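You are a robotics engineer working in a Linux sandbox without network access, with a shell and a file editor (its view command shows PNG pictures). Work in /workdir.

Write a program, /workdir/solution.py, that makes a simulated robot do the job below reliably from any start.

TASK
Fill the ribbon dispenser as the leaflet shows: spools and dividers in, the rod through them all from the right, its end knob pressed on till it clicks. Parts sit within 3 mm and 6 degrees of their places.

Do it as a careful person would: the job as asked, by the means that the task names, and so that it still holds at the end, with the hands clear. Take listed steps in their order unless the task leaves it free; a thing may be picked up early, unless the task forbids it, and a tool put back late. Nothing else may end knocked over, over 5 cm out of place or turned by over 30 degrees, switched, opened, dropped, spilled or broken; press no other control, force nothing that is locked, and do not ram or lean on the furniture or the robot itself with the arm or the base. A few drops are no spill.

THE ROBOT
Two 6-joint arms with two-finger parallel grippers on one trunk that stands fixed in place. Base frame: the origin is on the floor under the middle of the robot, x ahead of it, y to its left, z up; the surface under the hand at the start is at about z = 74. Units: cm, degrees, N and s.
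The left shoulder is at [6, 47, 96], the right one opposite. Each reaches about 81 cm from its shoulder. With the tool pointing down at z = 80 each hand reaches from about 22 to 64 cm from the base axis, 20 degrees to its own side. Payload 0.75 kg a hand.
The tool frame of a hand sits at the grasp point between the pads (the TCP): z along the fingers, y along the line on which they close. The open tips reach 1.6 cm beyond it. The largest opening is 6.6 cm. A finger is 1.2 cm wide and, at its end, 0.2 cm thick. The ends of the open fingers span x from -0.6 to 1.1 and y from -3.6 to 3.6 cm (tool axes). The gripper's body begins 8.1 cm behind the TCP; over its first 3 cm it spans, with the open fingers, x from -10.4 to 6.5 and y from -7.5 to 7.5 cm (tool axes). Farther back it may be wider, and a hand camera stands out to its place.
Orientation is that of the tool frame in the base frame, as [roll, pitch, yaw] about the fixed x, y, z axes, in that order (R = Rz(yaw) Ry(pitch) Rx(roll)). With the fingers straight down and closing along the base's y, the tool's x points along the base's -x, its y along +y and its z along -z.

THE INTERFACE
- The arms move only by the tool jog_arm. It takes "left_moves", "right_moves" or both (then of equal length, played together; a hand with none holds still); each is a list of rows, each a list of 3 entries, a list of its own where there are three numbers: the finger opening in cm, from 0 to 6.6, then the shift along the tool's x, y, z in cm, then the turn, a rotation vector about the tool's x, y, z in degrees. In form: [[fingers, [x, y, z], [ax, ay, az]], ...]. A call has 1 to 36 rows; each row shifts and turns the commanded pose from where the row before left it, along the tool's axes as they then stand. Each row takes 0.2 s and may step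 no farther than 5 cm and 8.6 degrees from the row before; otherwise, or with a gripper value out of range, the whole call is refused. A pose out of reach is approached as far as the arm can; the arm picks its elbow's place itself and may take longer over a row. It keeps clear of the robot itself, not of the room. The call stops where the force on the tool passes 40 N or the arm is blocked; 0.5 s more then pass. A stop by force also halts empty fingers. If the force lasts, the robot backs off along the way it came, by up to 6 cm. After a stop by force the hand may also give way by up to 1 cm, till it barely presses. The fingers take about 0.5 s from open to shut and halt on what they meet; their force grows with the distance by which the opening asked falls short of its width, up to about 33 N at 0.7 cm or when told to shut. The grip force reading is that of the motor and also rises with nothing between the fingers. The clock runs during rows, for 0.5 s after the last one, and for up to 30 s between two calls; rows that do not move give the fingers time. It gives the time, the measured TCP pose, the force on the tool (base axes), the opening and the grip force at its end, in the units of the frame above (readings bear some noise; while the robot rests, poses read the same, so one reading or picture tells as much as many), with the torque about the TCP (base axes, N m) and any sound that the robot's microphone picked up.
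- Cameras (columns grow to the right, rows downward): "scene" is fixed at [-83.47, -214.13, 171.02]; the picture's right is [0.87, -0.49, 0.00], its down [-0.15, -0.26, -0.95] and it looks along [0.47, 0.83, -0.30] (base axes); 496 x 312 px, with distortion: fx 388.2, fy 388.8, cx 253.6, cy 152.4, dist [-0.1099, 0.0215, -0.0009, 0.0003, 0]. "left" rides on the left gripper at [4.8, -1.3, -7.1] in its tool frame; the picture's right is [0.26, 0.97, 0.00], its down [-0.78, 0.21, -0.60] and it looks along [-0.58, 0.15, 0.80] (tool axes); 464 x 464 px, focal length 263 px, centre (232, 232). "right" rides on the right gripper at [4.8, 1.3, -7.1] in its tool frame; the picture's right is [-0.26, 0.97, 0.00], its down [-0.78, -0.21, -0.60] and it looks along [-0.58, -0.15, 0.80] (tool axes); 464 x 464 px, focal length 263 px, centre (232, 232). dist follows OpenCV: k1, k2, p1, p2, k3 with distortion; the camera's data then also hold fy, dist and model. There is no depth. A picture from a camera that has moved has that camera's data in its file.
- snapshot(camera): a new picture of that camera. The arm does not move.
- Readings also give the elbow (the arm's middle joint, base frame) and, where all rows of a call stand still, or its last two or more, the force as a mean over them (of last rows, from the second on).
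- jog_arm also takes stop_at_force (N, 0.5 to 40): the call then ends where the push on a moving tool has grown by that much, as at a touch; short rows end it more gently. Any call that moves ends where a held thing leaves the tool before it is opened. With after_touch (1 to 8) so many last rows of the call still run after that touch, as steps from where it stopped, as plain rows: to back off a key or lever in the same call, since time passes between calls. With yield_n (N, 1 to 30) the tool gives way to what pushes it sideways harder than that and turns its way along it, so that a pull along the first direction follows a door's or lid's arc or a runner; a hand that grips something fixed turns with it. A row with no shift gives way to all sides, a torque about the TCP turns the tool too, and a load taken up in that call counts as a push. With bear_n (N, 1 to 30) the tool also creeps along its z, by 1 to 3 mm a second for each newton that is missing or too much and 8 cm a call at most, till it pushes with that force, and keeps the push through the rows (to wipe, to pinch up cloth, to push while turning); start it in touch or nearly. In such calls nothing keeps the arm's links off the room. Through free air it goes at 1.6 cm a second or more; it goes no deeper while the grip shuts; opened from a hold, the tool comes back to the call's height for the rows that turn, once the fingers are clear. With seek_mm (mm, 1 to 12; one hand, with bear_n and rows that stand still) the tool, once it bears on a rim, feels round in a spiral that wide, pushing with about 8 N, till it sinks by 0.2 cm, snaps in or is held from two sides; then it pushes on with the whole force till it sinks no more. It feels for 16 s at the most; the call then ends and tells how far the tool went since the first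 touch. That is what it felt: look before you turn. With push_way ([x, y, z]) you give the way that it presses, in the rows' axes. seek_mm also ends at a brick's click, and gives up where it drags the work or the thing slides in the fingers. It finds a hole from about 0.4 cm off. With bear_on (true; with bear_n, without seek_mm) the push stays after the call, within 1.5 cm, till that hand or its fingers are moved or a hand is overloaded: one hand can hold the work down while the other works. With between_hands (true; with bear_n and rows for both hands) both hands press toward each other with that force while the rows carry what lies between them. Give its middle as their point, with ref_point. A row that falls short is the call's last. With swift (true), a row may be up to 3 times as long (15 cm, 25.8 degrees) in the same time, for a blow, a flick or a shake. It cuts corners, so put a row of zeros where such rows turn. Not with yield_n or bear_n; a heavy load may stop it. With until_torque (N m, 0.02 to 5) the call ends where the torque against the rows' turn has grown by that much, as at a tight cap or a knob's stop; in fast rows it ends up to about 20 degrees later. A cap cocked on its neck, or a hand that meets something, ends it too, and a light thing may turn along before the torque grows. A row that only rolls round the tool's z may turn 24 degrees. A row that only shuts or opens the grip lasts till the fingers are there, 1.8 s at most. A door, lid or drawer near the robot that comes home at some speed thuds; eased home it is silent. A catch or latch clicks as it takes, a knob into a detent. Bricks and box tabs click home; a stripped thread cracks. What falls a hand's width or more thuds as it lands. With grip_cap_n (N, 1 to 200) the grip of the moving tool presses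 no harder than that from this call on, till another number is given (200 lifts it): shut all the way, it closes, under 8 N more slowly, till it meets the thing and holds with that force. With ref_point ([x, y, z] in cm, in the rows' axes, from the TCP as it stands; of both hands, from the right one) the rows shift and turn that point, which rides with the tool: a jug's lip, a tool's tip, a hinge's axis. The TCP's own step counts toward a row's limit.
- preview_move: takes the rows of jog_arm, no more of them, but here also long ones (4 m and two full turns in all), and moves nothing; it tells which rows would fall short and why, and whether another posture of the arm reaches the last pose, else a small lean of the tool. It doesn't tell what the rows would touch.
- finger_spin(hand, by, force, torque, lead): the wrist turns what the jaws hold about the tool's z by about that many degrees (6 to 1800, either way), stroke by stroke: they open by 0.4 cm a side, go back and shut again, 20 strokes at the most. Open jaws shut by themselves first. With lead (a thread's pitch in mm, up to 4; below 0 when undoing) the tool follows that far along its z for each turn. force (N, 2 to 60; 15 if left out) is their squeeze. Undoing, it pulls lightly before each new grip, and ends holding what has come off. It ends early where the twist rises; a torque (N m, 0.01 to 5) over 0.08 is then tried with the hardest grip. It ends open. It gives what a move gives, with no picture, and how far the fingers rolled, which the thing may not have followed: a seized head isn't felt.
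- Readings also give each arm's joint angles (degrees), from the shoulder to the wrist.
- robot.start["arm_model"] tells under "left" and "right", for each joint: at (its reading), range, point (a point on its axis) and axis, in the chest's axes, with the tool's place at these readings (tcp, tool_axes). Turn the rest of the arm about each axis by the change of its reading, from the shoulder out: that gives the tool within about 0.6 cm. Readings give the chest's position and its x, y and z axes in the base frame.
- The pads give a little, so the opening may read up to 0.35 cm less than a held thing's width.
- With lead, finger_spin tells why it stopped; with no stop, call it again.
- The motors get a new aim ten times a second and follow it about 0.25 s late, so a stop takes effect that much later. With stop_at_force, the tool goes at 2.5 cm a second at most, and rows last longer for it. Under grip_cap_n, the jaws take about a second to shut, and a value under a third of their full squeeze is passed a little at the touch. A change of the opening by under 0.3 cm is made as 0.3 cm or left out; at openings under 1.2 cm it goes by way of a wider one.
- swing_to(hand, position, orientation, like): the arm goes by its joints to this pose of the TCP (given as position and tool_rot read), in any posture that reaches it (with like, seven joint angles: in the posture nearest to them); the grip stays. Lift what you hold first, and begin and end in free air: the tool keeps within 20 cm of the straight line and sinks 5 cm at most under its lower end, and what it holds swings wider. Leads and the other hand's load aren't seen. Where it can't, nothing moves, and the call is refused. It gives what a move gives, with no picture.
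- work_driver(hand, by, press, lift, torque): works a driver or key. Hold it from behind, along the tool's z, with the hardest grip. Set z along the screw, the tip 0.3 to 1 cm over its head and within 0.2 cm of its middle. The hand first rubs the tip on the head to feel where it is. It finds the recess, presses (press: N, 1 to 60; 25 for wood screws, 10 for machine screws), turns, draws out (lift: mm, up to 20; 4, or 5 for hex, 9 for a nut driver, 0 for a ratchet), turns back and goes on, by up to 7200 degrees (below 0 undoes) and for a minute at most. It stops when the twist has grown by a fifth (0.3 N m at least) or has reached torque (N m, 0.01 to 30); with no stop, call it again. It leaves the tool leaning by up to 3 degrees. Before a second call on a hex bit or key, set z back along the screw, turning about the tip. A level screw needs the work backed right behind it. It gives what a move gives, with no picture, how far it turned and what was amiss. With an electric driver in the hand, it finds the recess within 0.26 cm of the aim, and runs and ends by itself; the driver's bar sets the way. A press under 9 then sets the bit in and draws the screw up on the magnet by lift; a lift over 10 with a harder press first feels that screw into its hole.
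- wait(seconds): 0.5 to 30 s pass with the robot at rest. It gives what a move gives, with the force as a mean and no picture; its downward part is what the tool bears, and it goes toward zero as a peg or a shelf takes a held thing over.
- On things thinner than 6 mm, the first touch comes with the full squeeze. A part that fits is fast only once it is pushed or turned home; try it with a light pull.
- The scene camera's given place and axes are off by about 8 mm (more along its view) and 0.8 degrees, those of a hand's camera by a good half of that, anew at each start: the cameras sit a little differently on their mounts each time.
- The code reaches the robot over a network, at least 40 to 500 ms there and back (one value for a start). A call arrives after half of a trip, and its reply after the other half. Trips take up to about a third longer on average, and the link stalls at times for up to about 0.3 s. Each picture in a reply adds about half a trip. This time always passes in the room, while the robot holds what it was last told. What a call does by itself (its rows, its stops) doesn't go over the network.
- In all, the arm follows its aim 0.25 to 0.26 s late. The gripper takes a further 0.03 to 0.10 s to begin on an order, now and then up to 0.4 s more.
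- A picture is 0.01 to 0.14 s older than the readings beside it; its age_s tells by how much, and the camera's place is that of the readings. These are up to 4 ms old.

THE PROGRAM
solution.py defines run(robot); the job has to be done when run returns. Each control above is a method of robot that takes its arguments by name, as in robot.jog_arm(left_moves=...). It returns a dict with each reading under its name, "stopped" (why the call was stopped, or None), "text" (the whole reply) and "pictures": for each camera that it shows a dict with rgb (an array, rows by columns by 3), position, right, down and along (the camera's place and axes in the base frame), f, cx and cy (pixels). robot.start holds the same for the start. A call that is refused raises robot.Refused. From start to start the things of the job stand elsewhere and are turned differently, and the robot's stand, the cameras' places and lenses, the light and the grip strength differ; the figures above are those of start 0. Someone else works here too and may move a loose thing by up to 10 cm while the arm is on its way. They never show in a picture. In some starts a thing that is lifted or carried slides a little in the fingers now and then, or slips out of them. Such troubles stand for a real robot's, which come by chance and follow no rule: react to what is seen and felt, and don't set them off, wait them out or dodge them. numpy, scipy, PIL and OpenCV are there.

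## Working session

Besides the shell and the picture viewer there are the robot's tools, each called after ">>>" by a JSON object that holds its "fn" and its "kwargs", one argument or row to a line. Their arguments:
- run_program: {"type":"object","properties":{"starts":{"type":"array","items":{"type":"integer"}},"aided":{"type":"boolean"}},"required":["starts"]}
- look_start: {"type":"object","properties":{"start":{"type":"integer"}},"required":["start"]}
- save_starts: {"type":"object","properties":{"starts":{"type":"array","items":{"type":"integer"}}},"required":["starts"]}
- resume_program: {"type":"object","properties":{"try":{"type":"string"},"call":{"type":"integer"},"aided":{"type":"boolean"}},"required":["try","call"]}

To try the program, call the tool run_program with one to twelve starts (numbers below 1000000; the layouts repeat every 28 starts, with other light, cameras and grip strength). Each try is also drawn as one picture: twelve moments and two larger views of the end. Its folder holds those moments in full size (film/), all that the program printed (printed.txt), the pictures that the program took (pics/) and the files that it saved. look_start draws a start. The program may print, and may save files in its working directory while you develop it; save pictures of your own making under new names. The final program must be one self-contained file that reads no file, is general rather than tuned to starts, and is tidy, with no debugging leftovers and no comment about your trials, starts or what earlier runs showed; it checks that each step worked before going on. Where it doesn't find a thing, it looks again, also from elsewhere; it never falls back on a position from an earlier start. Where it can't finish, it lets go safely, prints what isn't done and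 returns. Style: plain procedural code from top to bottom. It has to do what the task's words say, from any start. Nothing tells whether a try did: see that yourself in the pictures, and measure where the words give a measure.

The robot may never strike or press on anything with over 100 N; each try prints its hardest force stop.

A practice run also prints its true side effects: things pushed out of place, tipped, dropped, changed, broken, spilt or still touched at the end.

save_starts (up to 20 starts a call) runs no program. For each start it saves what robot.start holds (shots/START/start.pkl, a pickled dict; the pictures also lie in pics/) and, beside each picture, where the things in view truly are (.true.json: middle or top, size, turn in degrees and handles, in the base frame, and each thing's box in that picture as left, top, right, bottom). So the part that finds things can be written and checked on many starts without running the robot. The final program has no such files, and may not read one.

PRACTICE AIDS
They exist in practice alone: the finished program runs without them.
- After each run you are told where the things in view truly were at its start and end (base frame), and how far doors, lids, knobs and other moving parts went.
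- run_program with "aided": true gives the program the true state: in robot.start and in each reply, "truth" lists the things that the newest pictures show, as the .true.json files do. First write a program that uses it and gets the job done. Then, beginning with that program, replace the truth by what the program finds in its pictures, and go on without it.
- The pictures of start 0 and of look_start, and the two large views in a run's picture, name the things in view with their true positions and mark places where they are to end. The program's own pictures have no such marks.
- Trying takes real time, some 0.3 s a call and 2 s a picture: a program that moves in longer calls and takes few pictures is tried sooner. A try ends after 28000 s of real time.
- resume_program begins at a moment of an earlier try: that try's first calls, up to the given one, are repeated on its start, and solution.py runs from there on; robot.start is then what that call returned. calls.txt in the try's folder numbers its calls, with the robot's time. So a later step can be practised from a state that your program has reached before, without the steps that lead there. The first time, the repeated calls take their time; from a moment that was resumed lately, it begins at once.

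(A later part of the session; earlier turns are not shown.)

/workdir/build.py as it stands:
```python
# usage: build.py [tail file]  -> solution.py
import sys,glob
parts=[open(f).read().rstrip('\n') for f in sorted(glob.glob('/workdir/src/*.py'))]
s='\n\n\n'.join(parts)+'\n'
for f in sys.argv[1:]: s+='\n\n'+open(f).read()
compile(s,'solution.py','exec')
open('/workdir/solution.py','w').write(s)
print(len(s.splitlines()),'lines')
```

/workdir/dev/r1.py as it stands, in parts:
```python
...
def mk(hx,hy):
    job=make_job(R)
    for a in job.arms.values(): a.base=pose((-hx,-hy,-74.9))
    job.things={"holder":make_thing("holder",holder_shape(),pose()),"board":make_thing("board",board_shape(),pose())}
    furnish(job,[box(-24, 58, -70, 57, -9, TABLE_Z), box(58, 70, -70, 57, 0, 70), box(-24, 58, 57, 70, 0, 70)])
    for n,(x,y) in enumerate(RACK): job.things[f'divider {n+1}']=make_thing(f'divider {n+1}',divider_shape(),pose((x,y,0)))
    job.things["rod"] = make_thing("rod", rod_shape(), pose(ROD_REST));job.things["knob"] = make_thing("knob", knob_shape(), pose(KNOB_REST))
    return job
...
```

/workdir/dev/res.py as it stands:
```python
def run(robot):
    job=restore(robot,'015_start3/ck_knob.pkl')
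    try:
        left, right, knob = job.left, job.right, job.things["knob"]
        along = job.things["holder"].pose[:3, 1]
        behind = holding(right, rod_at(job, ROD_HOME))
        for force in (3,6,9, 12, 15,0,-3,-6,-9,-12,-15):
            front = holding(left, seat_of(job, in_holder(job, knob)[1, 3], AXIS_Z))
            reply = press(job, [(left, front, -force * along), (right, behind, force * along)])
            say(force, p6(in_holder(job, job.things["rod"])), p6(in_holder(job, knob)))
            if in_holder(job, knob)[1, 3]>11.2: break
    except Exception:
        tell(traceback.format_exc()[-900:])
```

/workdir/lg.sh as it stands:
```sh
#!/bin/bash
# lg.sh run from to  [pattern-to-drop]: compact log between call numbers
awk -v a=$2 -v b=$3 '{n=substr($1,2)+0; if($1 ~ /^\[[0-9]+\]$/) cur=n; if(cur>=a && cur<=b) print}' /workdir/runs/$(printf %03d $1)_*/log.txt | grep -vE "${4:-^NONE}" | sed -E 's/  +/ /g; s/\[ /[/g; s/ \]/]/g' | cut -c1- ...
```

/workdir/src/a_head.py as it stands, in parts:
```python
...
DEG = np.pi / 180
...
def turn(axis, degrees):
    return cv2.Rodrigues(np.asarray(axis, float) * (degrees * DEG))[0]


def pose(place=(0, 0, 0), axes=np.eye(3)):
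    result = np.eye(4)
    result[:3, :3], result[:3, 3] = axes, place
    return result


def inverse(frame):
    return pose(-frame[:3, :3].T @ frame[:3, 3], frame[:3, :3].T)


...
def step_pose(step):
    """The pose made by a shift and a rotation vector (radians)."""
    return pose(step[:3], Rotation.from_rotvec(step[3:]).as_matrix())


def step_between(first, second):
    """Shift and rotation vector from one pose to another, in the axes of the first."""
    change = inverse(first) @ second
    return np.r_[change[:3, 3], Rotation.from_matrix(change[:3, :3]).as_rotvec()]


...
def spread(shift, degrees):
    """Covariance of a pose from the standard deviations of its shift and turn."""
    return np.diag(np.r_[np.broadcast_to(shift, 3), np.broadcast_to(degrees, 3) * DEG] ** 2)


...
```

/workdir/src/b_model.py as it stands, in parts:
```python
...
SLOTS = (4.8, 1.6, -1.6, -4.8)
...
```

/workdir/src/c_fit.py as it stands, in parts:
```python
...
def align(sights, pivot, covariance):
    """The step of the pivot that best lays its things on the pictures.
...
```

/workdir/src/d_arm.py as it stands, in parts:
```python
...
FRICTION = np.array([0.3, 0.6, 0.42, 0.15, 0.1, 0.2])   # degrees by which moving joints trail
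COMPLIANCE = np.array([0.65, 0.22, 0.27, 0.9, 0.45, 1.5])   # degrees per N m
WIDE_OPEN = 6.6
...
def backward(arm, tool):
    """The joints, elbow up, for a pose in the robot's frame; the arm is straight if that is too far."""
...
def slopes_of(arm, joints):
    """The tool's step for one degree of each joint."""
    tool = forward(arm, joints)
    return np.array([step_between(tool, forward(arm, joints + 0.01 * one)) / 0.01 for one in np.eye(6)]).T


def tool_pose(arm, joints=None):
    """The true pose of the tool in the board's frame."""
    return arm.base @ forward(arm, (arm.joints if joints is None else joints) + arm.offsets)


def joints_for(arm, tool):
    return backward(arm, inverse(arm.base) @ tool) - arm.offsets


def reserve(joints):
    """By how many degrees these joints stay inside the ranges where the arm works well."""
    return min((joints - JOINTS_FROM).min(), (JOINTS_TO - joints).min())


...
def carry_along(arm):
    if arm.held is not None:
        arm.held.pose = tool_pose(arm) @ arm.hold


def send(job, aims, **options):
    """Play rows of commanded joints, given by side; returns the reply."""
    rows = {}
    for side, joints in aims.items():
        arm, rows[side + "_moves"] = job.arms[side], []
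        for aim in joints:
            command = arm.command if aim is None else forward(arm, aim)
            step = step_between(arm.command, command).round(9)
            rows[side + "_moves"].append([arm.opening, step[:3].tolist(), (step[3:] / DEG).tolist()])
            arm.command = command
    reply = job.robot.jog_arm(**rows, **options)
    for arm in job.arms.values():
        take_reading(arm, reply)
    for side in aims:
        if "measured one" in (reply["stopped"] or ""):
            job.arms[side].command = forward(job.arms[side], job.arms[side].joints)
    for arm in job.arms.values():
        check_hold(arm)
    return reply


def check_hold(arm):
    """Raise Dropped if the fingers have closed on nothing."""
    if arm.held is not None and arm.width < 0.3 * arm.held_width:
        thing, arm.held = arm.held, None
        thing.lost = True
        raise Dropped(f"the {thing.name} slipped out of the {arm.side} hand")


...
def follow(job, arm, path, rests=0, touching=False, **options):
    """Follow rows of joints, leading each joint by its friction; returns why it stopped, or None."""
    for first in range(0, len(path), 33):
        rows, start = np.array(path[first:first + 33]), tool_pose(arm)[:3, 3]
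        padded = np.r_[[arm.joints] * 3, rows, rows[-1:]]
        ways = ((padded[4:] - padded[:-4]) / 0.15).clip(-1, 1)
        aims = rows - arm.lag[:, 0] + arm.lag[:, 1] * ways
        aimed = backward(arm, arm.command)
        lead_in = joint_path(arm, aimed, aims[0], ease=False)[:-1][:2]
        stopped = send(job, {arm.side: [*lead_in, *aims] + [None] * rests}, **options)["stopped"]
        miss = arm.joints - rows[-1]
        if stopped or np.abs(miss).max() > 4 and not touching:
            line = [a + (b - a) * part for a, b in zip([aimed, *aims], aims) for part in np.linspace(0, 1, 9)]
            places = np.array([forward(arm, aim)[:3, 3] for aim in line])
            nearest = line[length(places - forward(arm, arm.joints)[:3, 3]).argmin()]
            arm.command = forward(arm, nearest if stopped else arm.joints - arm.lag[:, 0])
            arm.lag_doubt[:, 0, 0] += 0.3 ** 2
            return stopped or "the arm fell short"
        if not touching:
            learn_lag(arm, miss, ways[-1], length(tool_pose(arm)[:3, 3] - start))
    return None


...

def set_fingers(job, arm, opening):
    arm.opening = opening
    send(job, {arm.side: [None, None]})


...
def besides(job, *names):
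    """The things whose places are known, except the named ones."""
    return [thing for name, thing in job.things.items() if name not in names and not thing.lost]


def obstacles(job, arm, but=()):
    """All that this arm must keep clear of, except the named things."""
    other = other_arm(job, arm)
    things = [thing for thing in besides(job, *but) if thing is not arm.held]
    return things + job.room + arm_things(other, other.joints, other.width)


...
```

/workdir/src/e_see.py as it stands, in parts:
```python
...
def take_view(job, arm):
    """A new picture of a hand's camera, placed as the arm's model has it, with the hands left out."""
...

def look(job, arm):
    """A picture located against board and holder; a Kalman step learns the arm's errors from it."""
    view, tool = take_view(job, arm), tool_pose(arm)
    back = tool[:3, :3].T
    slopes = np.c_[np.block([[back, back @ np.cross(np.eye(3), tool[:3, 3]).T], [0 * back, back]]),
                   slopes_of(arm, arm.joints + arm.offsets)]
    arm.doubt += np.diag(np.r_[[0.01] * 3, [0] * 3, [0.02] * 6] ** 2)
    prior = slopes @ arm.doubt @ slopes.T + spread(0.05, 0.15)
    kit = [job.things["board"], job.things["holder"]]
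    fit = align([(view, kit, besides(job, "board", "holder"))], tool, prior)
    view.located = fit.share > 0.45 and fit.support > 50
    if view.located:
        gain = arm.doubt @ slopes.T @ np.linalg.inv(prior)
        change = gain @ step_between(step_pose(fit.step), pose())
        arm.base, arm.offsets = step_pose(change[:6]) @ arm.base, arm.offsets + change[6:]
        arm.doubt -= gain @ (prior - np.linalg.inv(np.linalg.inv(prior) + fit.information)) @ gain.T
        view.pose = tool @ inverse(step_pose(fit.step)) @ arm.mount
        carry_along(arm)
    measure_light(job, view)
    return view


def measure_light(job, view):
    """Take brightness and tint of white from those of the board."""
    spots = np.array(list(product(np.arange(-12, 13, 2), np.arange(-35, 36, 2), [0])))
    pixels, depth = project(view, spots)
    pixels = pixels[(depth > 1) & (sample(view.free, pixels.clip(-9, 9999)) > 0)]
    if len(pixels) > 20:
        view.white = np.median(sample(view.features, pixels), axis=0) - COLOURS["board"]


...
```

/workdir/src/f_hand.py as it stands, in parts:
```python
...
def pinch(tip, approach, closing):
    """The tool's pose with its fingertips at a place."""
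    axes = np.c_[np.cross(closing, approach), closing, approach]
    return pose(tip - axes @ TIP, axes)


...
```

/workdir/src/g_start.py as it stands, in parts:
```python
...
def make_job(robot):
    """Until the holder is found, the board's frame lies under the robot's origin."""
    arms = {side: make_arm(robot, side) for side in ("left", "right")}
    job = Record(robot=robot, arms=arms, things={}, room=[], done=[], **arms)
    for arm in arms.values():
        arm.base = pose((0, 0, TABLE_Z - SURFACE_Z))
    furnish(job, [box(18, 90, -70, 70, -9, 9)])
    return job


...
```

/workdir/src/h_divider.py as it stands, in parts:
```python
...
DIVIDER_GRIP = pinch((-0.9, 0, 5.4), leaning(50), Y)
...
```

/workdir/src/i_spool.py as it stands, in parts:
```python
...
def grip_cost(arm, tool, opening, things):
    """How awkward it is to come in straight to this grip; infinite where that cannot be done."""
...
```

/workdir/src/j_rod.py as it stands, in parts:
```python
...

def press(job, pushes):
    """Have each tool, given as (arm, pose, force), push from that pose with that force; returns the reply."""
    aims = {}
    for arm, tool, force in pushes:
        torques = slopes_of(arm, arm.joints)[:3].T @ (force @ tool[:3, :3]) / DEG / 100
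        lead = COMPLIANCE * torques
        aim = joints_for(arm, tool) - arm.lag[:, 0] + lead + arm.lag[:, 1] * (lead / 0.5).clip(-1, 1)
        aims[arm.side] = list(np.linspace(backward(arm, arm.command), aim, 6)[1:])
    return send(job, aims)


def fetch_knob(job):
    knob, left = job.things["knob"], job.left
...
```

>>> {"fn": "resume_program", "kwargs": {
  "try": "015_start3",
  "call": 380
}}

```text
start 3: the program ran to its end; ended at 815 s after 9 calls; force stops 0; side effects: ribbon rod is still touched; ribbon knob is still touched; picture: runs/016_start3/film.png
truly, at the start (base frame, cm): red satin spool middle [44.2, 32.8, 77.6], turned -90.0 degrees; yellow satin spool middle [32.6, 37.0, 77.4], turned -72.0 degrees; green satin spool middle [49.0, 28.8, 77.4], turned -91.0 degrees; blue satin spool middle [51.6, 42.8, 76.5], turned 24.0 degrees; purple satin spool middle [37.9, 32.0, 77.4], turned -166.0 degrees; spool divider middle [45.5, -6.2, 78.8], turned -90.0 degrees; spool divider middle [45.5, -10.7, 78.8], turned -90.0 degrees; spool divider middle [45.5, -15.2, 78.8], turned -90.0 degrees; spool divider middle [45.5, -19.7, 78.8], turned -90.0 degrees; spool rod middle [27.6, -12.8, 76.9], turned -180.0 degrees; end knob middle [29.7, 24.3, 76.3], turned -90.0 degrees; ribbon holder middle [36.7, 8.8, 78.1], turned -90.0 degrees; ribbon dispenser board middle [36.7, 8.8, 75.5], turned -90.0 degrees; leaflet middle [72.4, 15.6, 87.3], turned -91.0 degrees
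truly, at the end (base frame, cm): red satin spool middle [36.9, 15.2, 78.8], turned -90.0 degrees; yellow satin spool middle [36.9, 12.0, 78.8], turned -90.0 degrees; green satin spool middle [36.9, 8.6, 78.8], turned -90.0 degrees; blue satin spool middle [36.9, 5.6, 78.8], turned -90.0 degrees; purple satin spool middle [36.9, 2.6, 78.8], turned 90.0 degrees; spool divider middle [36.9, 13.7, 80.0], turned 90.0 degrees; spool divider middle [36.9, 10.5, 80.0], turned 90.0 degrees; spool divider middle [36.9, 7.3, 80.0], turned 90.0 degrees; spool divider middle [36.9, 4.1, 80.0], turned 90.0 degrees; spool rod middle [36.9, 8.3, 78.8], turned -177.0 degrees; ribbon holder middle [36.9, 8.9, 78.1], turned -90.0 degrees; ribbon dispenser board middle [36.8, 8.8, 75.5], turned -90.0 degrees; leaflet middle [72.4, 15.6, 87.3], turned -91.0 degrees
```

```bash
cd /workdir && W=250 ./lg.sh 16 364 420
```

```text
[381] jog_arm left 5 rows w2.33 gf24.9 F[1.5, 0.7, -2.0] right 5 rows w2.26 gf25.0 F[-1.3, -4.2, 1.0] 
[381] 3 [-0.02 -9.61 3.87] r[-0. -0.4 -0.] [-0.11 10.19 3.86] r[-0.2 0.2 -0.2]
[382] jog_arm left 5 rows w2.33 gf24.5 F[-0.1, 5.7, -0.9] right 5 rows w2.26 gf24.4 F[-0.9, -9.2, -0.9] 
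[382] 6 [-0.04 -9.59 3.91] r[0. -0.5 0.4] [-0.17 9.89 3.92] r[-0.2 -0. -0.6]
[383] jog_arm left 5 rows w2.33 gf25.5 F[-1.2, 7.9, 0.2] right 5 rows w2.26 gf25.1 F[-0.7, -11.0, -1.1] 
[383] 9 [-0. -9.58 3.94] r[-0.1 -0.4 0.3] [-0.05 9.87 3.93] r[-0. -0. -0.]
[384] jog_arm left 5 rows w2.33 gf24.9 F[-0.6, 11.9, -0.7] right 5 rows w2.26 gf25.1 F[-1.0, -16.3, -0.3] 
[384] 12 [0.04 -9.58 4.] r[0. -0.3 0.1] [-0. 9.88 3.94] r[0. -0.2 -0.1]
[385] jog_arm left 5 rows w2.33 gf24.4 F[-1.9, 13.9, -2.4] right 5 rows w2.26 gf24.9 F[-0.4, -16.0, -1.8] 
[385] 15 [0.04 -9.54 4.05] r[0.2 -0.4 0.3] [0.04 9.85 3.97] r[0. -0.1 -0.]
[386] jog_arm left 5 rows w2.33 gf25.0 F[-1.1, 1.5, 0.6] right 5 rows w2.26 gf24.5 F[0.5, -1.0, 0.8] 
[386] 0 [0.01 -9.56 4.01] r[0.4 -0.3 0.3] [0.09 9.85 3.99] r[-0.1 -0.5 -0.3]
[387] jog_arm left 5 rows w2.33 gf25.5 F[-0.4, -1.2, 1.7] right 5 rows w2.26 gf24.4 F[-1.2, 1.3, 2.2] 
[387] -3 [0.01 -9.76 3.88] r[0.1 -0. 0.1] [0.12 9.98 3.9] r[0. -0.4 -0.2]
[388] jog_arm left 5 rows w2.33 gf25.4 F[1.2, -0.5, -0.3] right 5 rows w2.26 gf24.7 F[-1.6, 2.2, 3.6] 
[388] -6 [-0. -9.79 3.85] r[0. -0. 0.2] [0.46 10.92 3.69] r[0.4 -0.1 1.]
[389] jog_arm left 5 rows w2.33 gf25.0 F[1.3, -0.9, -0.1] right 5 rows w2.26 gf25.7 F[-2.5, 5.1, 5.6] 
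[389] -9 [-0.03 -9.85 3.83] r[-0. 0.2 0.1] [0.55 12.43 3.32] r[0.8 0.3 1.6]
```

```bash
cd /workdir && sed -i 's/for force in (3,6,9, 12, 15,0,-3,-6,-9,-12,-15):/for force in (6,12,16,18,20,22,24,26,28,30,0,-3,-6,-9,-12,-15):/' dev/res.py && python3 build.py dev/hooks.py dev/res.py
```

```text
1610 lines
```

>>> {"fn": "resume_program", "kwargs": {
  "try": "015_start3",
  "call": 380
}}

```text
start 3: the program ran to its end; ended at 828 s after 16 calls; force stops 0; side effects: ribbon holder is still touched; ribbon rod is still touched; ribbon knob is still touched; picture: runs/017_start3/film.png
truly, at the start (base frame, cm): red satin spool middle [44.2, 32.8, 77.6], turned -90.0 degrees; yellow satin spool middle [32.6, 37.0, 77.4], turned -72.0 degrees; green satin spool middle [49.0, 28.8, 77.4], turned -91.0 degrees; blue satin spool middle [51.6, 42.8, 76.5], turned 24.0 degrees; purple satin spool middle [37.9, 32.0, 77.4], turned -166.0 degrees; spool divider middle [45.5, -6.2, 78.8], turned -90.0 degrees; spool divider middle [45.5, -10.7, 78.8], turned -90.0 degrees; spool divider middle [45.5, -15.2, 78.8], turned -90.0 degrees; spool divider middle [45.5, -19.7, 78.8], turned -90.0 degrees; spool rod middle [27.6, -12.8, 76.9], turned -180.0 degrees; end knob middle [29.7, 24.3, 76.3], turned -90.0 degrees; ribbon holder middle [36.7, 8.8, 78.1], turned -90.0 degrees; ribbon dispenser board middle [36.7, 8.8, 75.5], turned -90.0 degrees; leaflet middle [72.4, 15.6, 87.3], turned -91.0 degrees
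truly, at the end (base frame, cm): red satin spool middle [36.8, 15.1, 78.8], turned -90.0 degrees; purple satin spool middle [36.7, 2.5, 78.8], turned 90.0 degrees; spool divider middle [36.8, 13.6, 80.0], turned 90.0 degrees; spool divider middle [36.8, 10.4, 80.0], turned 90.0 degrees; spool divider middle [36.8, 7.2, 80.0], turned 90.0 degrees; spool divider middle [36.7, 4.0, 80.0], turned 90.0 degrees; spool rod middle [36.7, 8.5, 78.8], turned 178.0 degrees; end knob middle [36.8, 18.6, 78.8], turned 0.0 degrees; ribbon holder middle [36.7, 8.8, 78.2], turned -90.0 degrees; ribbon dispenser board middle [36.8, 8.9, 75.5], turned -90.0 degrees; leaflet middle [72.4, 15.6, 87.3], turned -91.0 degrees
```

```bash
cd /workdir && W=250 ./lg.sh 17 364 420
```

```text
[381] jog_arm left 5 rows w2.33 gf24.9 F[1.5, 2.1, -1.3] right 5 rows w2.26 gf25.0 F[-2.0, -8.0, -0.3] 
[381] 6 [-0.01 -9.57 3.9] r[-0. -0.5 0.1] [-0.16 9.92 3.96] r[-0.5 -0.1 -0.4]
[382] jog_arm left 5 rows w2.33 gf24.5 F[-2.5, 12.4, -2.1] right 5 rows w2.26 gf24.4 F[-1.2, -13.4, -2.1] 
[382] 12 [-0.01 -9.56 3.9] r[-0.1 -0.2 -0.2] [-0.01 9.88 3.94] r[0. 0.1 -0.2]
[383] jog_arm left 5 rows w2.33 gf25.3 F[-0.2, 14.9, -1.3] right 5 rows w2.26 gf25.1 F[-2.0, -17.1, -2.2] 
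[383] 16 [0.01 -9.55 4.05] r[-0. -0.1 0.2] [0.04 9.85 3.97] r[-0. -0.3 -0.4]
[384] jog_arm left 5 rows w2.33 gf24.9 F[-1.5, 16.8, -1.2] right 5 rows w2.26 gf25.3 F[-0.3, -17.4, -2.3] 
[384] 18 [0.03 -9.48 4.07] r[0.1 -0.5 0.4] [0.05 9.76 4.03] r[-0.1 -0.2 -0.2]
[385] jog_arm left 5 rows w2.33 gf25.1 F[-1.6, 16.6, -1.9] right 5 rows w2.26 gf24.8 F[0.7, -16.7, -3.7] ['heard: snap', 'heard']
[385] 20 [-0.01 -9.45 4.1] r[0.1 -0.1 -0.1] [-0.01 9.62 4.06] r[-0.2 -0.3 -0.4]
[386] jog_arm left 5 rows w2.33 gf24.8 F[-2.9, 20.4, -1.0] right 5 rows w2.26 gf25.2 F[0.8, -17.6, -2.5] 
[386] 22 [0.04 -9.32 4.22] r[0.4 -0.6 0.3] [0.02 9.49 4.08] r[-0.3 -0.4 -0.3]
[387] jog_arm left 5 rows w2.33 gf25.2 F[-2.1, 18.1, -1.3] right 5 rows w2.26 gf24.7 F[-0.6, -19.8, -2.0] 
[387] 24 [-0.06 -9.21 4.27] r[0.5 -0.4 0.1] [0.01 8.89 4.25] r[-0.5 -0.7 -0.4]
[388] jog_arm left 5 rows w2.33 gf24.9 F[-2.9, 24.4, -0.9] right 5 rows w2.26 gf25.2 F[2.3, -20.7, -2.8] 
[388] 26 [-0.03 -9.17 4.31] r[0.5 -0.6 0.2] [0.06 8.88 4.24] r[-0.2 -0.4 -0.1]
[389] jog_arm left 5 rows w2.33 gf24.5 F[-6.0, 28.8, 1.8] right 5 rows w2.26 gf24.8 F[1.5, -24.5, -3.8] 
[389] 28 [-0.01 -9.17 4.32] r[0.5 -0.7 0.1] [0.1 8.84 4.25] r[-0.2 -0.4 -0.]
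[390] jog_arm left 5 rows w2.33 gf25.2 F[-4.3, 30.0, -0.6] right 5 rows w2.26 gf25.0 F[0.6, -24.4, -3.7] 
[390] 30 [-0.02 -9.2 4.32] r[0.4 -0.6 0.1] [0.1 8.81 4.26] r[-0.1 -0.5 -0.1]
[391] jog_arm left 5 rows w2.33 gf25.1 F[-1.3, -1.9, 1.5] right 5 rows w2.26 gf24.8 F[1.8, 3.4, -0.7] 
[391] 0 [-0.08 -9.25 4.32] r[0.5 -0.4 0.3] [0.05 8.78 4.25] r[-0.2 -0.2 -0.1]
[392] jog_arm left 5 rows w2.33 gf24.8 F[-2.6, -3.5, 2.3] right 5 rows w2.26 gf25.3 F[0.8, 6.0, -1.2] 
[392] -3 [-0.15 -9.3 4.21] r[0.3 -0.3 0.2] [-0.01 8.74 4.16] r[-0.2 -0. -0.1]
[393] jog_arm left 5 rows w2.33 gf24.9 F[-1.1, -6.8, 3.5] right 5 rows w2.23 gf24.9 F[1.3, 11.7, -1.4] 
[393] -6 [-0.21 -9.31 4.15] r[0.4 -0.2 -0.1] [-0.01 8.73 4.12] r[-0.2 -0. -0.]
[394] jog_arm left 5 rows w2.33 gf25.2 F[1.3, -11.2, 0.4] right 5 rows w2.26 gf25.2 F[2.4, 14.7, -1.0] 
[394] -9 [-0.27 -9.32 4.11] r[0.3 -0.1 -0.1] [-0.03 8.73 4.11] r[-0.2 -0.1 -0.2]
[395] jog_arm left 5 rows w2.33 gf24.9 F[-0.2, -13.6, 2.5] right 5 rows w2.26 gf24.8 F[1.6, 17.2, -1.5] 
[395] -12 [-0.28 -9.32 4.1] r[0.3 -0.3 0.2] [-0.06 8.73 4.07] r[-0.2 0. -0.1]
[396] jog_arm left 5 rows w2.33 gf25.1 F[1.0, -17.0, 0.9] right 5 rows w2.26 gf25.0 F[0.7, 18.9, -0.1] 
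[396] -15 [-0.34 -9.41 4.05] r[0.1 -0. 0.1] [-0.12 8.7 4.05] r[-0.2 0.2 -0.1]
```

```bash
cd /workdir && W=200 ./lg.sh 12 19 75 "locate holder" | sed -E 's/ off \[[^]]*\]//; s/jog_arm //'
```

```text
[19] left 28 rows w6.6 gf0.1 F[-0.1, 0.1, 1.8] 
[19] move left miss [0.24 0.03 -0.14] 0.7 tip [-8.26 6.59 16.69]
[20] right 2 rows w1.92 gf0.0 F[2.2, 2.6, 1.2] 
[21] right 17 rows w1.92 gf0.1 F[-0.5, -0.4, 1.5] 
[21] move right miss [-0.33 0.2 -0.16] 0.2 tip [3.4 -14.83 8.77]
[22] look 022r share 0.76 sup 169 step [-0.02 0.3 -0.12] [-0.52 -0.31 0.36] tool [2.49 -15.12 9.96] r[-179.5 49.8 -179.8]
[22] locate divider 1 True share 0.70 sup 104 step [-0.04 0. 0.] [0.12 -0.02 0.02] -> [8.8 -15. 0.] r[0.2 -0. 0.1]
[23] right 7 rows w1.92 gf0.2 F[-2.0, -3.5, 1.9] 
[23] move right miss [-0.06 0.32 0.17] 0.4 tip [6. -14.7 7.12]
[24] right 2 rows w1.92 gf0.0 F[0.3, 0.6, -0.7] 
[24] move right miss [-0.04 0.04 -0.08] 0.3 tip [6.01 -14.98 6.86]
[25] look 025r share 0.74 sup 150 step [-0.01 0.02 0.] [-0.02 0.04 -0.05] tool [5.03 -14.97 8.1] r[179.4 49.9 179.6]
[25] locate divider 1 True share 0.78 sup 117 step [-0.01 0. 0.01] [0.05 0.04 -0.] -> [8.78 -14.99 0.01] r[0.3 0. 0.1]
[26] right 6 rows w1.92 gf0.1 F[-2.1, -4.2, 1.6] 
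[26] move right miss [-0.03 0.17 -0.01] 0.3 tip [7.85 -14.85 5.4]
[27] right 2 rows w1.92 gf0.1 F[2.0, 3.5, -2.2] 
[27] move right miss [-0.07 0.05 -0.15] 0.2 tip [7.81 -14.96 5.26]
[28] right 2 rows w0.34 gf25.5 F[1.6, 3.6, -0.6] 
[29] right 7 rows w0.34 gf24.8 F[-0.3, 0.7, -2.4] 
[29] move right miss [-0.08 -0.08 -0.33] 0.6 tip [7.79 -15.09 8.14] load [8.67 -15.1 2.88] r[-0.2 0.4 0.2]
[30] right 34 rows w0.34 gf24.8 F[-0.2, 0.0, 2.1] 
[31] right 9 rows w0.34 gf25.3 F[0.0, 1.0, 2.1] 
[31] move right miss [-0.01 0.22 0.17] 0.4 tip [-8.51 -2.71 10.43] load [-8.52 -1.75 5.18] r[0.1 -0.3 90.3]
[32] look 032l share 0.82 sup 523 step [0.01 0.02 0.05] [0.15 0.1 0.12] tool [-8.44 7.7 17.71] r[180. 49.5 89.9]
[33] look 033r share 0.82 sup 480 step [-0.09 0.06 0.03] [-0.29 -0.26 -0.08] tool [-8.36 -3.75 11.61] r[180. 49.9 -90.]
[33] locate divider 1 True share 0.81 sup 186 step [0.01 -0.02 0.06] [0.13 -0.23 0.24] -> [-8.35 -1.75 5.03] r[0.1 -0.3 89.8]
[34] left 2 rows w1.92 gf0.0 F[-0.2, 0.1, 1.4] 
[35] left 6 rows w1.92 gf0.1 F[-2.1, 2.6, 1.4] 
[35] move left miss [0.23 0. 0.04] 0.4 tip [-8.08 3.31 14.04]
[36] look 036l share 0.83 sup 485 step [-0.01 0.02 0.03] [0.11 0.04 0.15] tool [-8.04 4.39 15.3] r[179.7 49.8 89.7]
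[36] locate divider 1 True share 0.84 sup 102 step [-0.03 -0.04 0.08] [0.18 -0.12 -0.02] -> [-8.32 -1.84 4.85] r[0. 0.3 -90.4]
[37] left 7 rows w1.92 gf0.1 F[-2.1, 2.6, 1.7] 
[37] move left miss [0.09 0.11 0.11] 0.1 tip [-8.21 0.98 11.92]
[38] look 038l share 0.83 sup 450 step [0.03 0.05 0.02] [0.06 0.06 0.12] tool [-8.13 2.05 13.18] r[179.8 49.7 89.6]
[38] locate divider 1 True share 0.85 sup 111 step [-0.02 -0.02 -0.03] [-0.03 0.18 0.] -> [-8.31 -1.89 4.81] r[-0.1 0.1 -90.4]
[39] left 6 rows w1.92 gf0.0 F[-1.9, 2.8, 1.7] 
[39] move left miss [0.17 0.04 0.05] 0.3 tip [-8.13 -0.95 10.26]
[40] left 2 rows w0.34 gf25.4 F[-1.3, 1.8, 0.0] 
[41] right 2 rows w1.92 gf0.0 F[0.4, -0.1, 0.9] 
[42] right 8 rows w1.92 gf0.0 F[2.2, 3.2, -1.8] 
[42] move right miss [0.23 0.09 0.07] 0.5 tip [-8.03 -8.27 14.63]
[43] right 2 rows w6.6 gf0.1 F[1.6, 0.7, 1.0] 
[44] right 7 rows w6.6 gf0.0 F[-2.6, -4.0, 0.2] 
[44] move right miss [-0.21 -0.05 0.02] 0.3 tip [-3.26 -8.9 14.05]
[45] left 34 rows w0.34 gf24.8 F[-1.4, 3.1, 0.0] 
[46] left 10 rows w0.34 gf24.6 F[-0.7, -1.0, 0.9] 
[46] move left miss [0.26 0.37 0.18] 0.7 tip [-0.72 5.17 10.09] load [0.3 5.22 4.59] r[0.4 -0.4 0.4]
[47] look 047r share 0.82 sup 511 step [-0. -0.04 0.01] [-0.01 -0.05 0.04] tool [-3.11 -9.57 15.54] r[179.8 40.1 -95.1]
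[48] look 048l share 0.82 sup 277 step [-0.03 -0.06 -0.05] [0.16 0.02 0.03] tool [-1.73 5.2 11.29] r[179.3 50.1 179.9]
[48] locate divider 1 True share 0.76 sup 193 step [-0.04 0.02 -0.] [0.25 0.43 -0.] -> [0.28 5.27 4.53] r[0.3 -0. 0.3]
[49] left 6 rows w0.34 gf25.3 F[0.0, 3.9, 2.2] 
[49] move left miss [0.21 0.26 -0.04] 0.8 tip [-0.78 5.04 9.04] load [0.21 5.12 3.56] r[0.4 0.1 0.7]
[50] left 2 rows w0.34 gf25.2 F[2.6, -3.7, -2.4] 
[50] move left miss [0.1 0.16 -0.04] 0.5 tip [-0.9 4.95 9.03] load [0.1 5. 3.55] r[0.3 0. 0.4]
[51] left 2 rows w0.34 gf24.8 F[1.2, -3.8, -2.0] 
[51] move left miss [0.04 0.13 -0.07] 0.2 tip [-0.95 4.92 9.] load [0.04 4.94 3.53] r[-0. 0. 0.2]
[52] left 2 rows w0.34 gf25.4 F[-0.6, 1.1, -2.0] 
[52] move left miss [0.08 0.03 0.03] 0.2 tip [-0.92 4.81 9.1] load [0.09 4.82 3.63] r[-0.1 -0.1 0.]
[53] look 053r share 0.80 sup 468 step [-0. -0.01 0.02] [-0.03 -0.01 0.04] tool [-3.06 -9.56 15.53] r[179.8 40.2 -95.1]
[54] look 054l share 0.85 sup 337 step [-0.01 0. -0.02] [0.05 -0.02 0.02] tool [-1.99 4.8 10.3] r[179.6 50.1 179.8]
[54] locate divider 1 True share 0.74 sup 185 step [-0. -0.01 -0.01] [0.05 0.19 -0.08] -> [-0.01 4.81 3.54] r[0. 0.2 -0.1]
[55] left 2 rows w0.34 gf26.0 F[0.1, 0.6, 2.0] 
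[55] move left miss [-0.04 0.09 -0.05] 0.3 tip [-1.03 4.89 8.07] load [-0.06 4.9 2.6] r[0.1 0.3 0.]
[56] left 2 rows w0.34 gf25.2 F[-1.4, 2.6, 1.2] 
[56] move left miss [0.09 0.06 0.16] 0.4 tip [-0.89 4.86 8.28] load [0.13 4.87 2.81] r[0. -0.3 0.2]
[57] left 2 rows w0.34 gf24.5 F[0.6, -1.1, -0.1] 
[57] move left miss [0.04 -0. 0.09] 0.2 tip [-0.95 4.8 8.21] load [0.06 4.8 2.74] r[-0. -0.2 0.1]
[58] left 2 rows w0.34 gf24.8 F[-2.8, 2.6, 8.7] 
[58] move left miss [0.1 -0.15 0.44] 0.8 tip [-0.88 4.64 7.81] load [0.17 4.62 2.35] r[-0.3 -0.7 -0.4]
[59] left 2 rows w0.34 gf24.9 F[0.0, -0.4, -3.3] 
[59] move left miss [-0.03 -0.11 0.01] 0.2 tip [-1.02 4.68 8.13] load [-0.02 4.68 2.66] r[-0.1 -0.1 -0.1]
[60] left 2 rows w0.34 gf25.2 F[-2.0, 0.1, 7.4] 
[60] move left miss [0.09 -0.16 0.39] 0.6 tip [-0.9 4.64 7.76] load [0.14 4.62 2.3] r[-0.1 -0.5 -0.4]
[61] left 6 rows w0.34 gf25.1 F[0.6, -1.1, -3.4] 
[61] move left miss [-0.03 -0.02 -0.19] 0.1 tip [-1.02 4.78 8.88] load [-0.03 4.78 3.41] r[-0.1 -0. -0.1]
[62] left 2 rows w0.34 gf25.6 F[-1.0, 0.0, -3.2] 
[62] move left miss [-0.02 0.04 -0.06] 0.1 tip [-1.01 4.83 9.01] load [-0.02 4.85 3.54] r[0.1 -0. -0.]
[63] look 063r share 0.73 sup 432 step [0.02 -0.08 -0.03] [-0.02 -0.02 -0.02] tool [-3.03 -9.54 15.48] r[179.8 40.1 -95.2]
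[64] look 064l share 0.85 sup 346 step [-0.05 -0.08 0.07] [0.11 0.02 -0.05] tool [-2.04 4.8 10.23] r[179.4 50.3 179.7]
[64] locate divider 1 True share 0.75 sup 175 step [0.02 0.04 -0.05] [-0.23 -1.1 0.24] -> [0.02 4.9 3.52] r[0.4 -1.1 -0.]
[65] left 2 rows w0.34 gf24.5 F[-0.2, -0.7, -3.4] 
[65] move left miss [0.02 0.01 0.07] 0.3 tip [-0.9 4.77 9.13] load [0.02 4.83 3.67] r[0.2 0.1 -0.2]
[66] left 6 rows w0.34 gf25.6 F[-0.1, 0.7, 2.1] 
[66] move left miss [0.06 -0.02 0.13] 0.3 tip [-0.86 4.74 8.23] load [0.09 4.79 2.78] r[0. -0.2 -0.1]
[67] left 2 rows w0.34 gf25.0 F[0.2, -0.2, 0.6] 
[67] move left miss [-0.03 0.05 0.03] 0.2 tip [-0.95 4.81 8.13] load [-0.02 4.85 2.68] r[-0.1 0. 0.2]
[68] left 2 rows w0.34 gf25.2 F[-0.4, 2.1, 2.1] 
[68] move left miss [-0.03 0.05 -0.14] 0.3 tip [-0.95 4.8 7.22] load [-0.03 4.87 1.76] r[0.3 0.2 0.]
[69] left 2 rows w0.34 gf24.9 F[-1.7, -0.4, 2.8] 
[69] move left miss [0.01 -0.05 0.02] 0.2 tip [-0.91 4.71 6.73] load [0.02 4.74 1.27] r[-0.2 0. -0.1]
[70] look 070r share 0.74 sup 418 step [0.02 -0.05 -0.02] [-0.05 -0.01 0.01] tool [-3.03 -9.54 15.45] r[179.8 40.1 -95.2]
[71] look 071l share 0.84 sup 443 step [-0.06 -0.04 0.04] [0.03 0.06 -0.03] tool [-1.93 4.73 7.97] r[-179.7 49.2 -179.8]
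[71] locate divider 1 True share 0.80 sup 131 step [-0.04 -0.01 0.01] [-0.09 0.07 -0.09] -> [0.04 4.75 1.25] r[-0.1 0.1 -0.]
[72] left 2 rows w1.54 gf0.1 F[0.1, 0.5, -0.7] 
[73] left 7 rows w1.54 gf0.1 F[2.5, -3.7, -2.7] 
[73] move left miss [0.08 0.09 -0.1] 0.2 tip [-4.62 4.85 9.9]
[74] look 074r share 0.76 sup 464 step [0.02 -0.04 -0.02] [-0.09 -0.03 0.01] tool [-3.03 -9.54 15.44] r[179.8 40. -95.2]
[74] locate divider 1 True share 0.67 sup 72 step [-0.02 -0.05 0.01] [-0.06 0.19 -0.05] -> [0. 4.7 1.25] r[-0.2 0.2 -0.1]
[74] === checkpoint div0 call 74 real 77 cpu 24 sim 146.5
[75] left 34 rows w1.54 gf0.1 F[0.6, 0.2, 2.0] 
```

```bash
cd /workdir
cat dev/r1.py; python3 - <<'E'
import re
def sub(f,a,b,n=1):
    s=open(f).read();assert a in s,(f,a);open(f,'w').write(s.replace(a,b,n))
sub('src/d_arm.py','[0.65, 0.22, 0.27, 0.9, 0.45, 1.5]','[0.75, 0.22, 0.27, 0.95, 0.5, 1.5]')
sub('src/d_arm.py','''    reply = job.robot.jog_arm(**rows, **options)
''','''    reply = job.robot.jog_arm(**rows, **options)
    job.clicked |= any(sound in str(reply.get("heard")) for sound in ("snap", "click"))
''')
sub('src/d_arm.py','"""Play rows of commanded joints, given by side; returns the reply."""','"""Play rows of commanded joints, given by side; returns why it stopped, or None."""')
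sub('src/d_arm.py','''        check_hold(arm)
    return reply
''','''        check_hold(arm)
    return reply["stopped"]
''')
sub('src/d_arm.py','''[None] * rests}, **options)["stopped"]''','''[None] * rests}, **options)''')
sub('src/d_arm.py','''def set_fingers(job, arm, opening):
''','''def press(job, pushes):
    """Have each tool, given as (arm, pose, force), push from that pose with that force."""
    aims = {}
    for arm, tool, force in pushes:
        lead = COMPLIANCE * (force @ tool[:3, :3] @ slopes_of(arm, arm.joints)[:3]) / DEG / 100
        aim = joints_for(arm, tool) - arm.lag[:, 0] + lead + arm.lag[:, 1] * (lead / 0.5).clip(-1, 1)
        aims[arm.side] = np.linspace(backward(arm, arm.command), aim, 6)[1:]
    return send(job, aims)


def set_fingers(job, arm, opening):
''')
sub('src/g_start.py','room=[], done=[], **arms','room=[], clicked=False, **arms')
sub('src/e_see.py','''    view, tool = take_view(job, arm), tool_pose(arm)
''','''    view, tool = take_view(job, arm), tool_pose(arm)
''')
s=open('src/e_see.py').read()
a=s.index('def look(job');b=s.index('def measure_light')
s=s[:a]+'''def look(job, arm):
    """A picture located against board and holder, which may have been shifted since the last one."""
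    view = take_view(job, arm)
    view.located = (learn_place(job, arm, view, np.r_[[0.01] * 3, [0] * 3, [0.02] * 6], 0.45, 50)
                    or learn_place(job, arm, view, np.r_[1, 1, 0.1, 0, 0, 1.5 * DEG, [0.1] * 6], 0.58, 100))
    measure_light(job, view)
    return view


def learn_place(job, arm, view, drift, share, support):
    """A Kalman step learns the arm's errors from a view if enough of the kit's edges fit; tells if they did."""
    tool, doubt = tool_pose(arm), arm.doubt + np.diag(drift ** 2)
    back = tool[:3, :3].T
    slopes = np.c_[np.block([[back, back @ np.cross(np.eye(3), tool[:3, 3]).T], [0 * back, back]]),
                   slopes_of(arm, arm.joints + arm.offsets)]
    prior = slopes @ doubt @ slopes.T + spread(0.05, 0.15)
    kit = [job.things["board"], job.things["holder"]]
    fit = align([(view, kit, besides(job, "board", "holder"))], tool, prior)
    if fit.share < share or fit.support < support:
        return False
    gain = doubt @ slopes.T @ np.linalg.inv(prior)
    change = gain @ step_between(step_pose(fit.step), pose())
    arm.base, arm.offsets = step_pose(change[:6]) @ arm.base, arm.offsets + change[6:]
    arm.doubt = doubt - gain @ (prior - np.linalg.inv(np.linalg.inv(prior) + fit.information)) @ gain.T
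    view.pose = tool @ inverse(step_pose(fit.step)) @ arm.mount
    carry_along(arm)
    return True


'''+s[b:]
open('src/e_see.py','w').write(s)
E
cat > dev/r4.py <<'E'
from r2 import *
for hx,hy in product((36.7,46.7),(3.8,13.8)):
    job=mk(hx,hy);left=job.left
    job.right.joints=joints_for(job.right,pinch((-6,-30,18),-Z,Y))
    for t in (0,8,-8):
        print(hx,hy,t,[round(reserve(joints_for(left,pose((2.9,s,z),turn(Y,t))@pose(-3.1*X)@DIVIDER_GRIP))) for s in (4.8,-4.8) for z in (4.4,1.85)])
    for n in range(4): job.things[f'divider {n+1}'].pose=pose((0,SLOTS[n],1.2))
    for y in (6.4,0,-6.4):
        out=[]
        for roll in (0,10,20,30):
            best=(np.inf,)
            for side,tilt,short,op in product((1,-1),(-10,-5,0,5,10),(0.3,0.6),(5.8,6.6)):
                ax=turn(Y,-roll)@turn(X,tilt);tool=pinch(np.array([0,y,3.9])+short*ax[:,2],-ax[:,2],side*ax[:,0])
                c=grip_cost(left,tool,op,obstacles(job,left))
                if c<best[0]: best=(round(c,1),side,tilt,short,op,round(reserve(joints_for(left,tool))))
            out.append(best)
        print('   ',y,out)
E
cd dev && python3 r4.py
```

```text
from util import *
globals().update(load())
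np.set_printoptions(suppress=True,linewidth=200,precision=1)
class R: start=pickle.load(open('/workdir/shots/0/start.pkl','rb'))
def mk(hx,hy):
    job=make_job(R)
    for a in job.arms.values(): a.base=pose((-hx,-hy,-74.9))
    job.things={"holder":make_thing("holder",holder_shape(),pose()),"board":make_thing("board",board_shape(),pose())}
    furnish(job,[box(-24, 58, -70, 57, -9, TABLE_Z), box(58, 70, -70, 57, 0, 70), box(-24, 58, 57, 70, 0, 70)])
    for n,(x,y) in enumerate(RACK): job.things[f'divider {n+1}']=make_thing(f'divider {n+1}',divider_shape(),pose((x,y,0)))
    job.things["rod"] = make_thing("rod", rod_shape(), pose(ROD_REST));job.things["knob"] = make_thing("knob", knob_shape(), pose(KNOB_REST))
    return job
if __name__=='__main__':
  for hx,hy in product((36.7,46.7),(3.8,13.8)):
    job=mk(hx,hy);L,Rr=job.left,job.right;print('==',hx,hy)
    for n in range(3): job.things[f'x{n}']=make_thing('x',divider_shape(),pose((0,SLOTS[n],1.2)))
    def put(a,T,w,tag):
        a.joints=joints_for(a,T);a.width=w;t=time.time();c=clearance(arm_things(a,a.joints,w),obstacles(job,a),most=5)
        print(tag,a.joints,'res %.0f clear %.1f  %.3fs'%(reserve(a.joints),c,time.time()-t))
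    put(L,backed(HAND_OVER@ABOUT_FACE@DIVIDER_GRIP,10),1.9,'L wait')
    for n in (0,3): put(Rr,pose((*RACK[n],0))@DIVIDER_GRIP,1.9,'R pick')
    put(Rr,HAND_OVER@DIVIDER_GRIP,.3,'R ho');put(L,HAND_OVER@ABOUT_FACE@DIVIDER_GRIP,1.9,'L ho')
    put(Rr,backed(HAND_OVER@DIVIDER_GRIP,7),6.6,'R back')
    for n in (0,3):
        Lj=L.joints;hover=joints_for(L,pose((0,SLOTS[n],4.2))@DIVIDER_GRIP);t=time.time()
        g=next(viewpoints(job,Rr,np.array([0,SLOTS[n],4]),70,30,24,avoid=load_at(L,hover)));c=(g@Rr.mount)[:3,3]-[0,SLOTS[n],4];print('  cam',c,length(c).round(1),'%.2f'%(time.time()-t))
        put(Rr,g,6.6,'R watch');put(L,pose((0,SLOTS[n],1.2))@DIVIDER_GRIP,1.5,'L ins');L.joints=Lj
36.7 3.8 0 [36, 35, 25, 22]
36.7 3.8 8 [33, 31, 26, 23]
36.7 3.8 -8 [33, 29, 22, 19]
    6.4 [(np.float64(1.0), 1, -10, 0.6, 6.6, 32), (np.float64(1.1), 1, -10, 0.6, 6.6, 21), (np.float64(1.6), 1, -10, 0.6, 6.6, 13), (np.float64(1.8), 1, -10, 0.6, 5.8, 10)]
    0 [(np.float64(1.4), 1, -5, 0.6, 6.6, 23), (np.float64(1.5), 1, -5, 0.6, 6.6, 27), (np.float64(2.0), 1, -5, 0.6, 6.6, 28), (inf,)]
    -6.4 [(np.float64(1.5), 1, 0, 0.6, 6.6, 6), (np.float64(1.3), 1, 5, 0.6, 6.6, 6), (np.float64(1.7), 1, 5, 0.6, 5.8, 11), (np.float64(1.9), 1, 10, 0.6, 5.8, 8)]
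36.7 13.8 0 [30, 27, 36, 35]
36.7 13.8 8 [24, 23, 32, 30]
36.7 13.8 -8 [20, 14, 33, 28]
    6.4 [(np.float64(1.0), 1, -10, 0.6, 6.6, 26), (np.float64(1.2), -1, -5, 0.6, 6.6, 18), (np.float64(1.8), 1, -5, 0.6, 6.6, 10), (np.float64(2.6), 1, -10, 0.6, 5.8, 1)]
    0 [(np.float64(1.4), 1, -5, 0.6, 6.6, 34), (np.float64(1.5), 1, -5, 0.6, 6.6, 24), (np.float64(2.1), 1, -5, 0.6, 6.6, 16), (inf,)]
    -6.4 [(np.float64(0.9), 1, 5, 0.6, 6.6, 23), (np.float64(0.9), 1, 5, 0.6, 6.6, 26), (np.float64(1.4), 1, 10, 0.6, 6.6, 26), (np.float64(1.6), 1, 10, 0.6, 5.8, 26)]
46.7 3.8 0 [30, 28, 18, 15]
46.7 3.8 8 [29, 27, 18, 15]
46.7 3.8 -8 [30, 27, 17, 14]
    6.4 [(np.float64(1.0), 1, -10, 0.6, 6.6, 21), (np.float64(1.1), 1, -10, 0.6, 6.6, 26), (np.float64(1.5), 1, -10, 0.6, 6.6, 19), (np.float64(1.8), 1, -10, 0.6, 5.8, 10)]
    0 [(np.float64(1.7), 1, -5, 0.6, 6.6, 7), (np.float64(1.6), 1, -5, 0.6, 6.6, 15), (np.float64(2.0), 1, -5, 0.6, 6.6, 19), (inf,)]
    -6.4 [(inf,), (np.float64(2.5), 1, -10, 0.6, 6.6, 4), (np.float64(2.4), 1, -5, 0.6, 6.6, 6), (np.float64(2.8), 1, 0, 0.6, 6.6, 6)]
46.7 13.8 0 [22, 21, 29, 28]
46.7 13.8 8 [18, 17, 28, 26]
46.7 13.8 -8 [26, 20, 31, 27]
    6.4 [(np.float64(1.0), 1, -10, 0.6, 6.6, 31), (np.float64(1.1), 1, -10, 0.6, 6.6, 23), (np.float64(1.7), 1, -5, 0.6, 6.6, 15), (inf,)]
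    0 [(np.float64(1.4), 1, -5, 0.6, 6.6, 24), (np.float64(1.5), 1, -5, 0.6, 6.6, 29), (np.float64(2.0), 1, -5, 0.6, 6.6, 21), (inf,)]
    -6.4 [(np.float64(1.3), 1, 0, 0.6, 6.6, 11), (np.float64(1.1), 1, 5, 0.6, 6.6, 14), (np.float64(1.4), 1, 10, 0.6, 6.6, 15), (np.float64(1.6), 1, 10, 0.6, 5.8, 18)]
```

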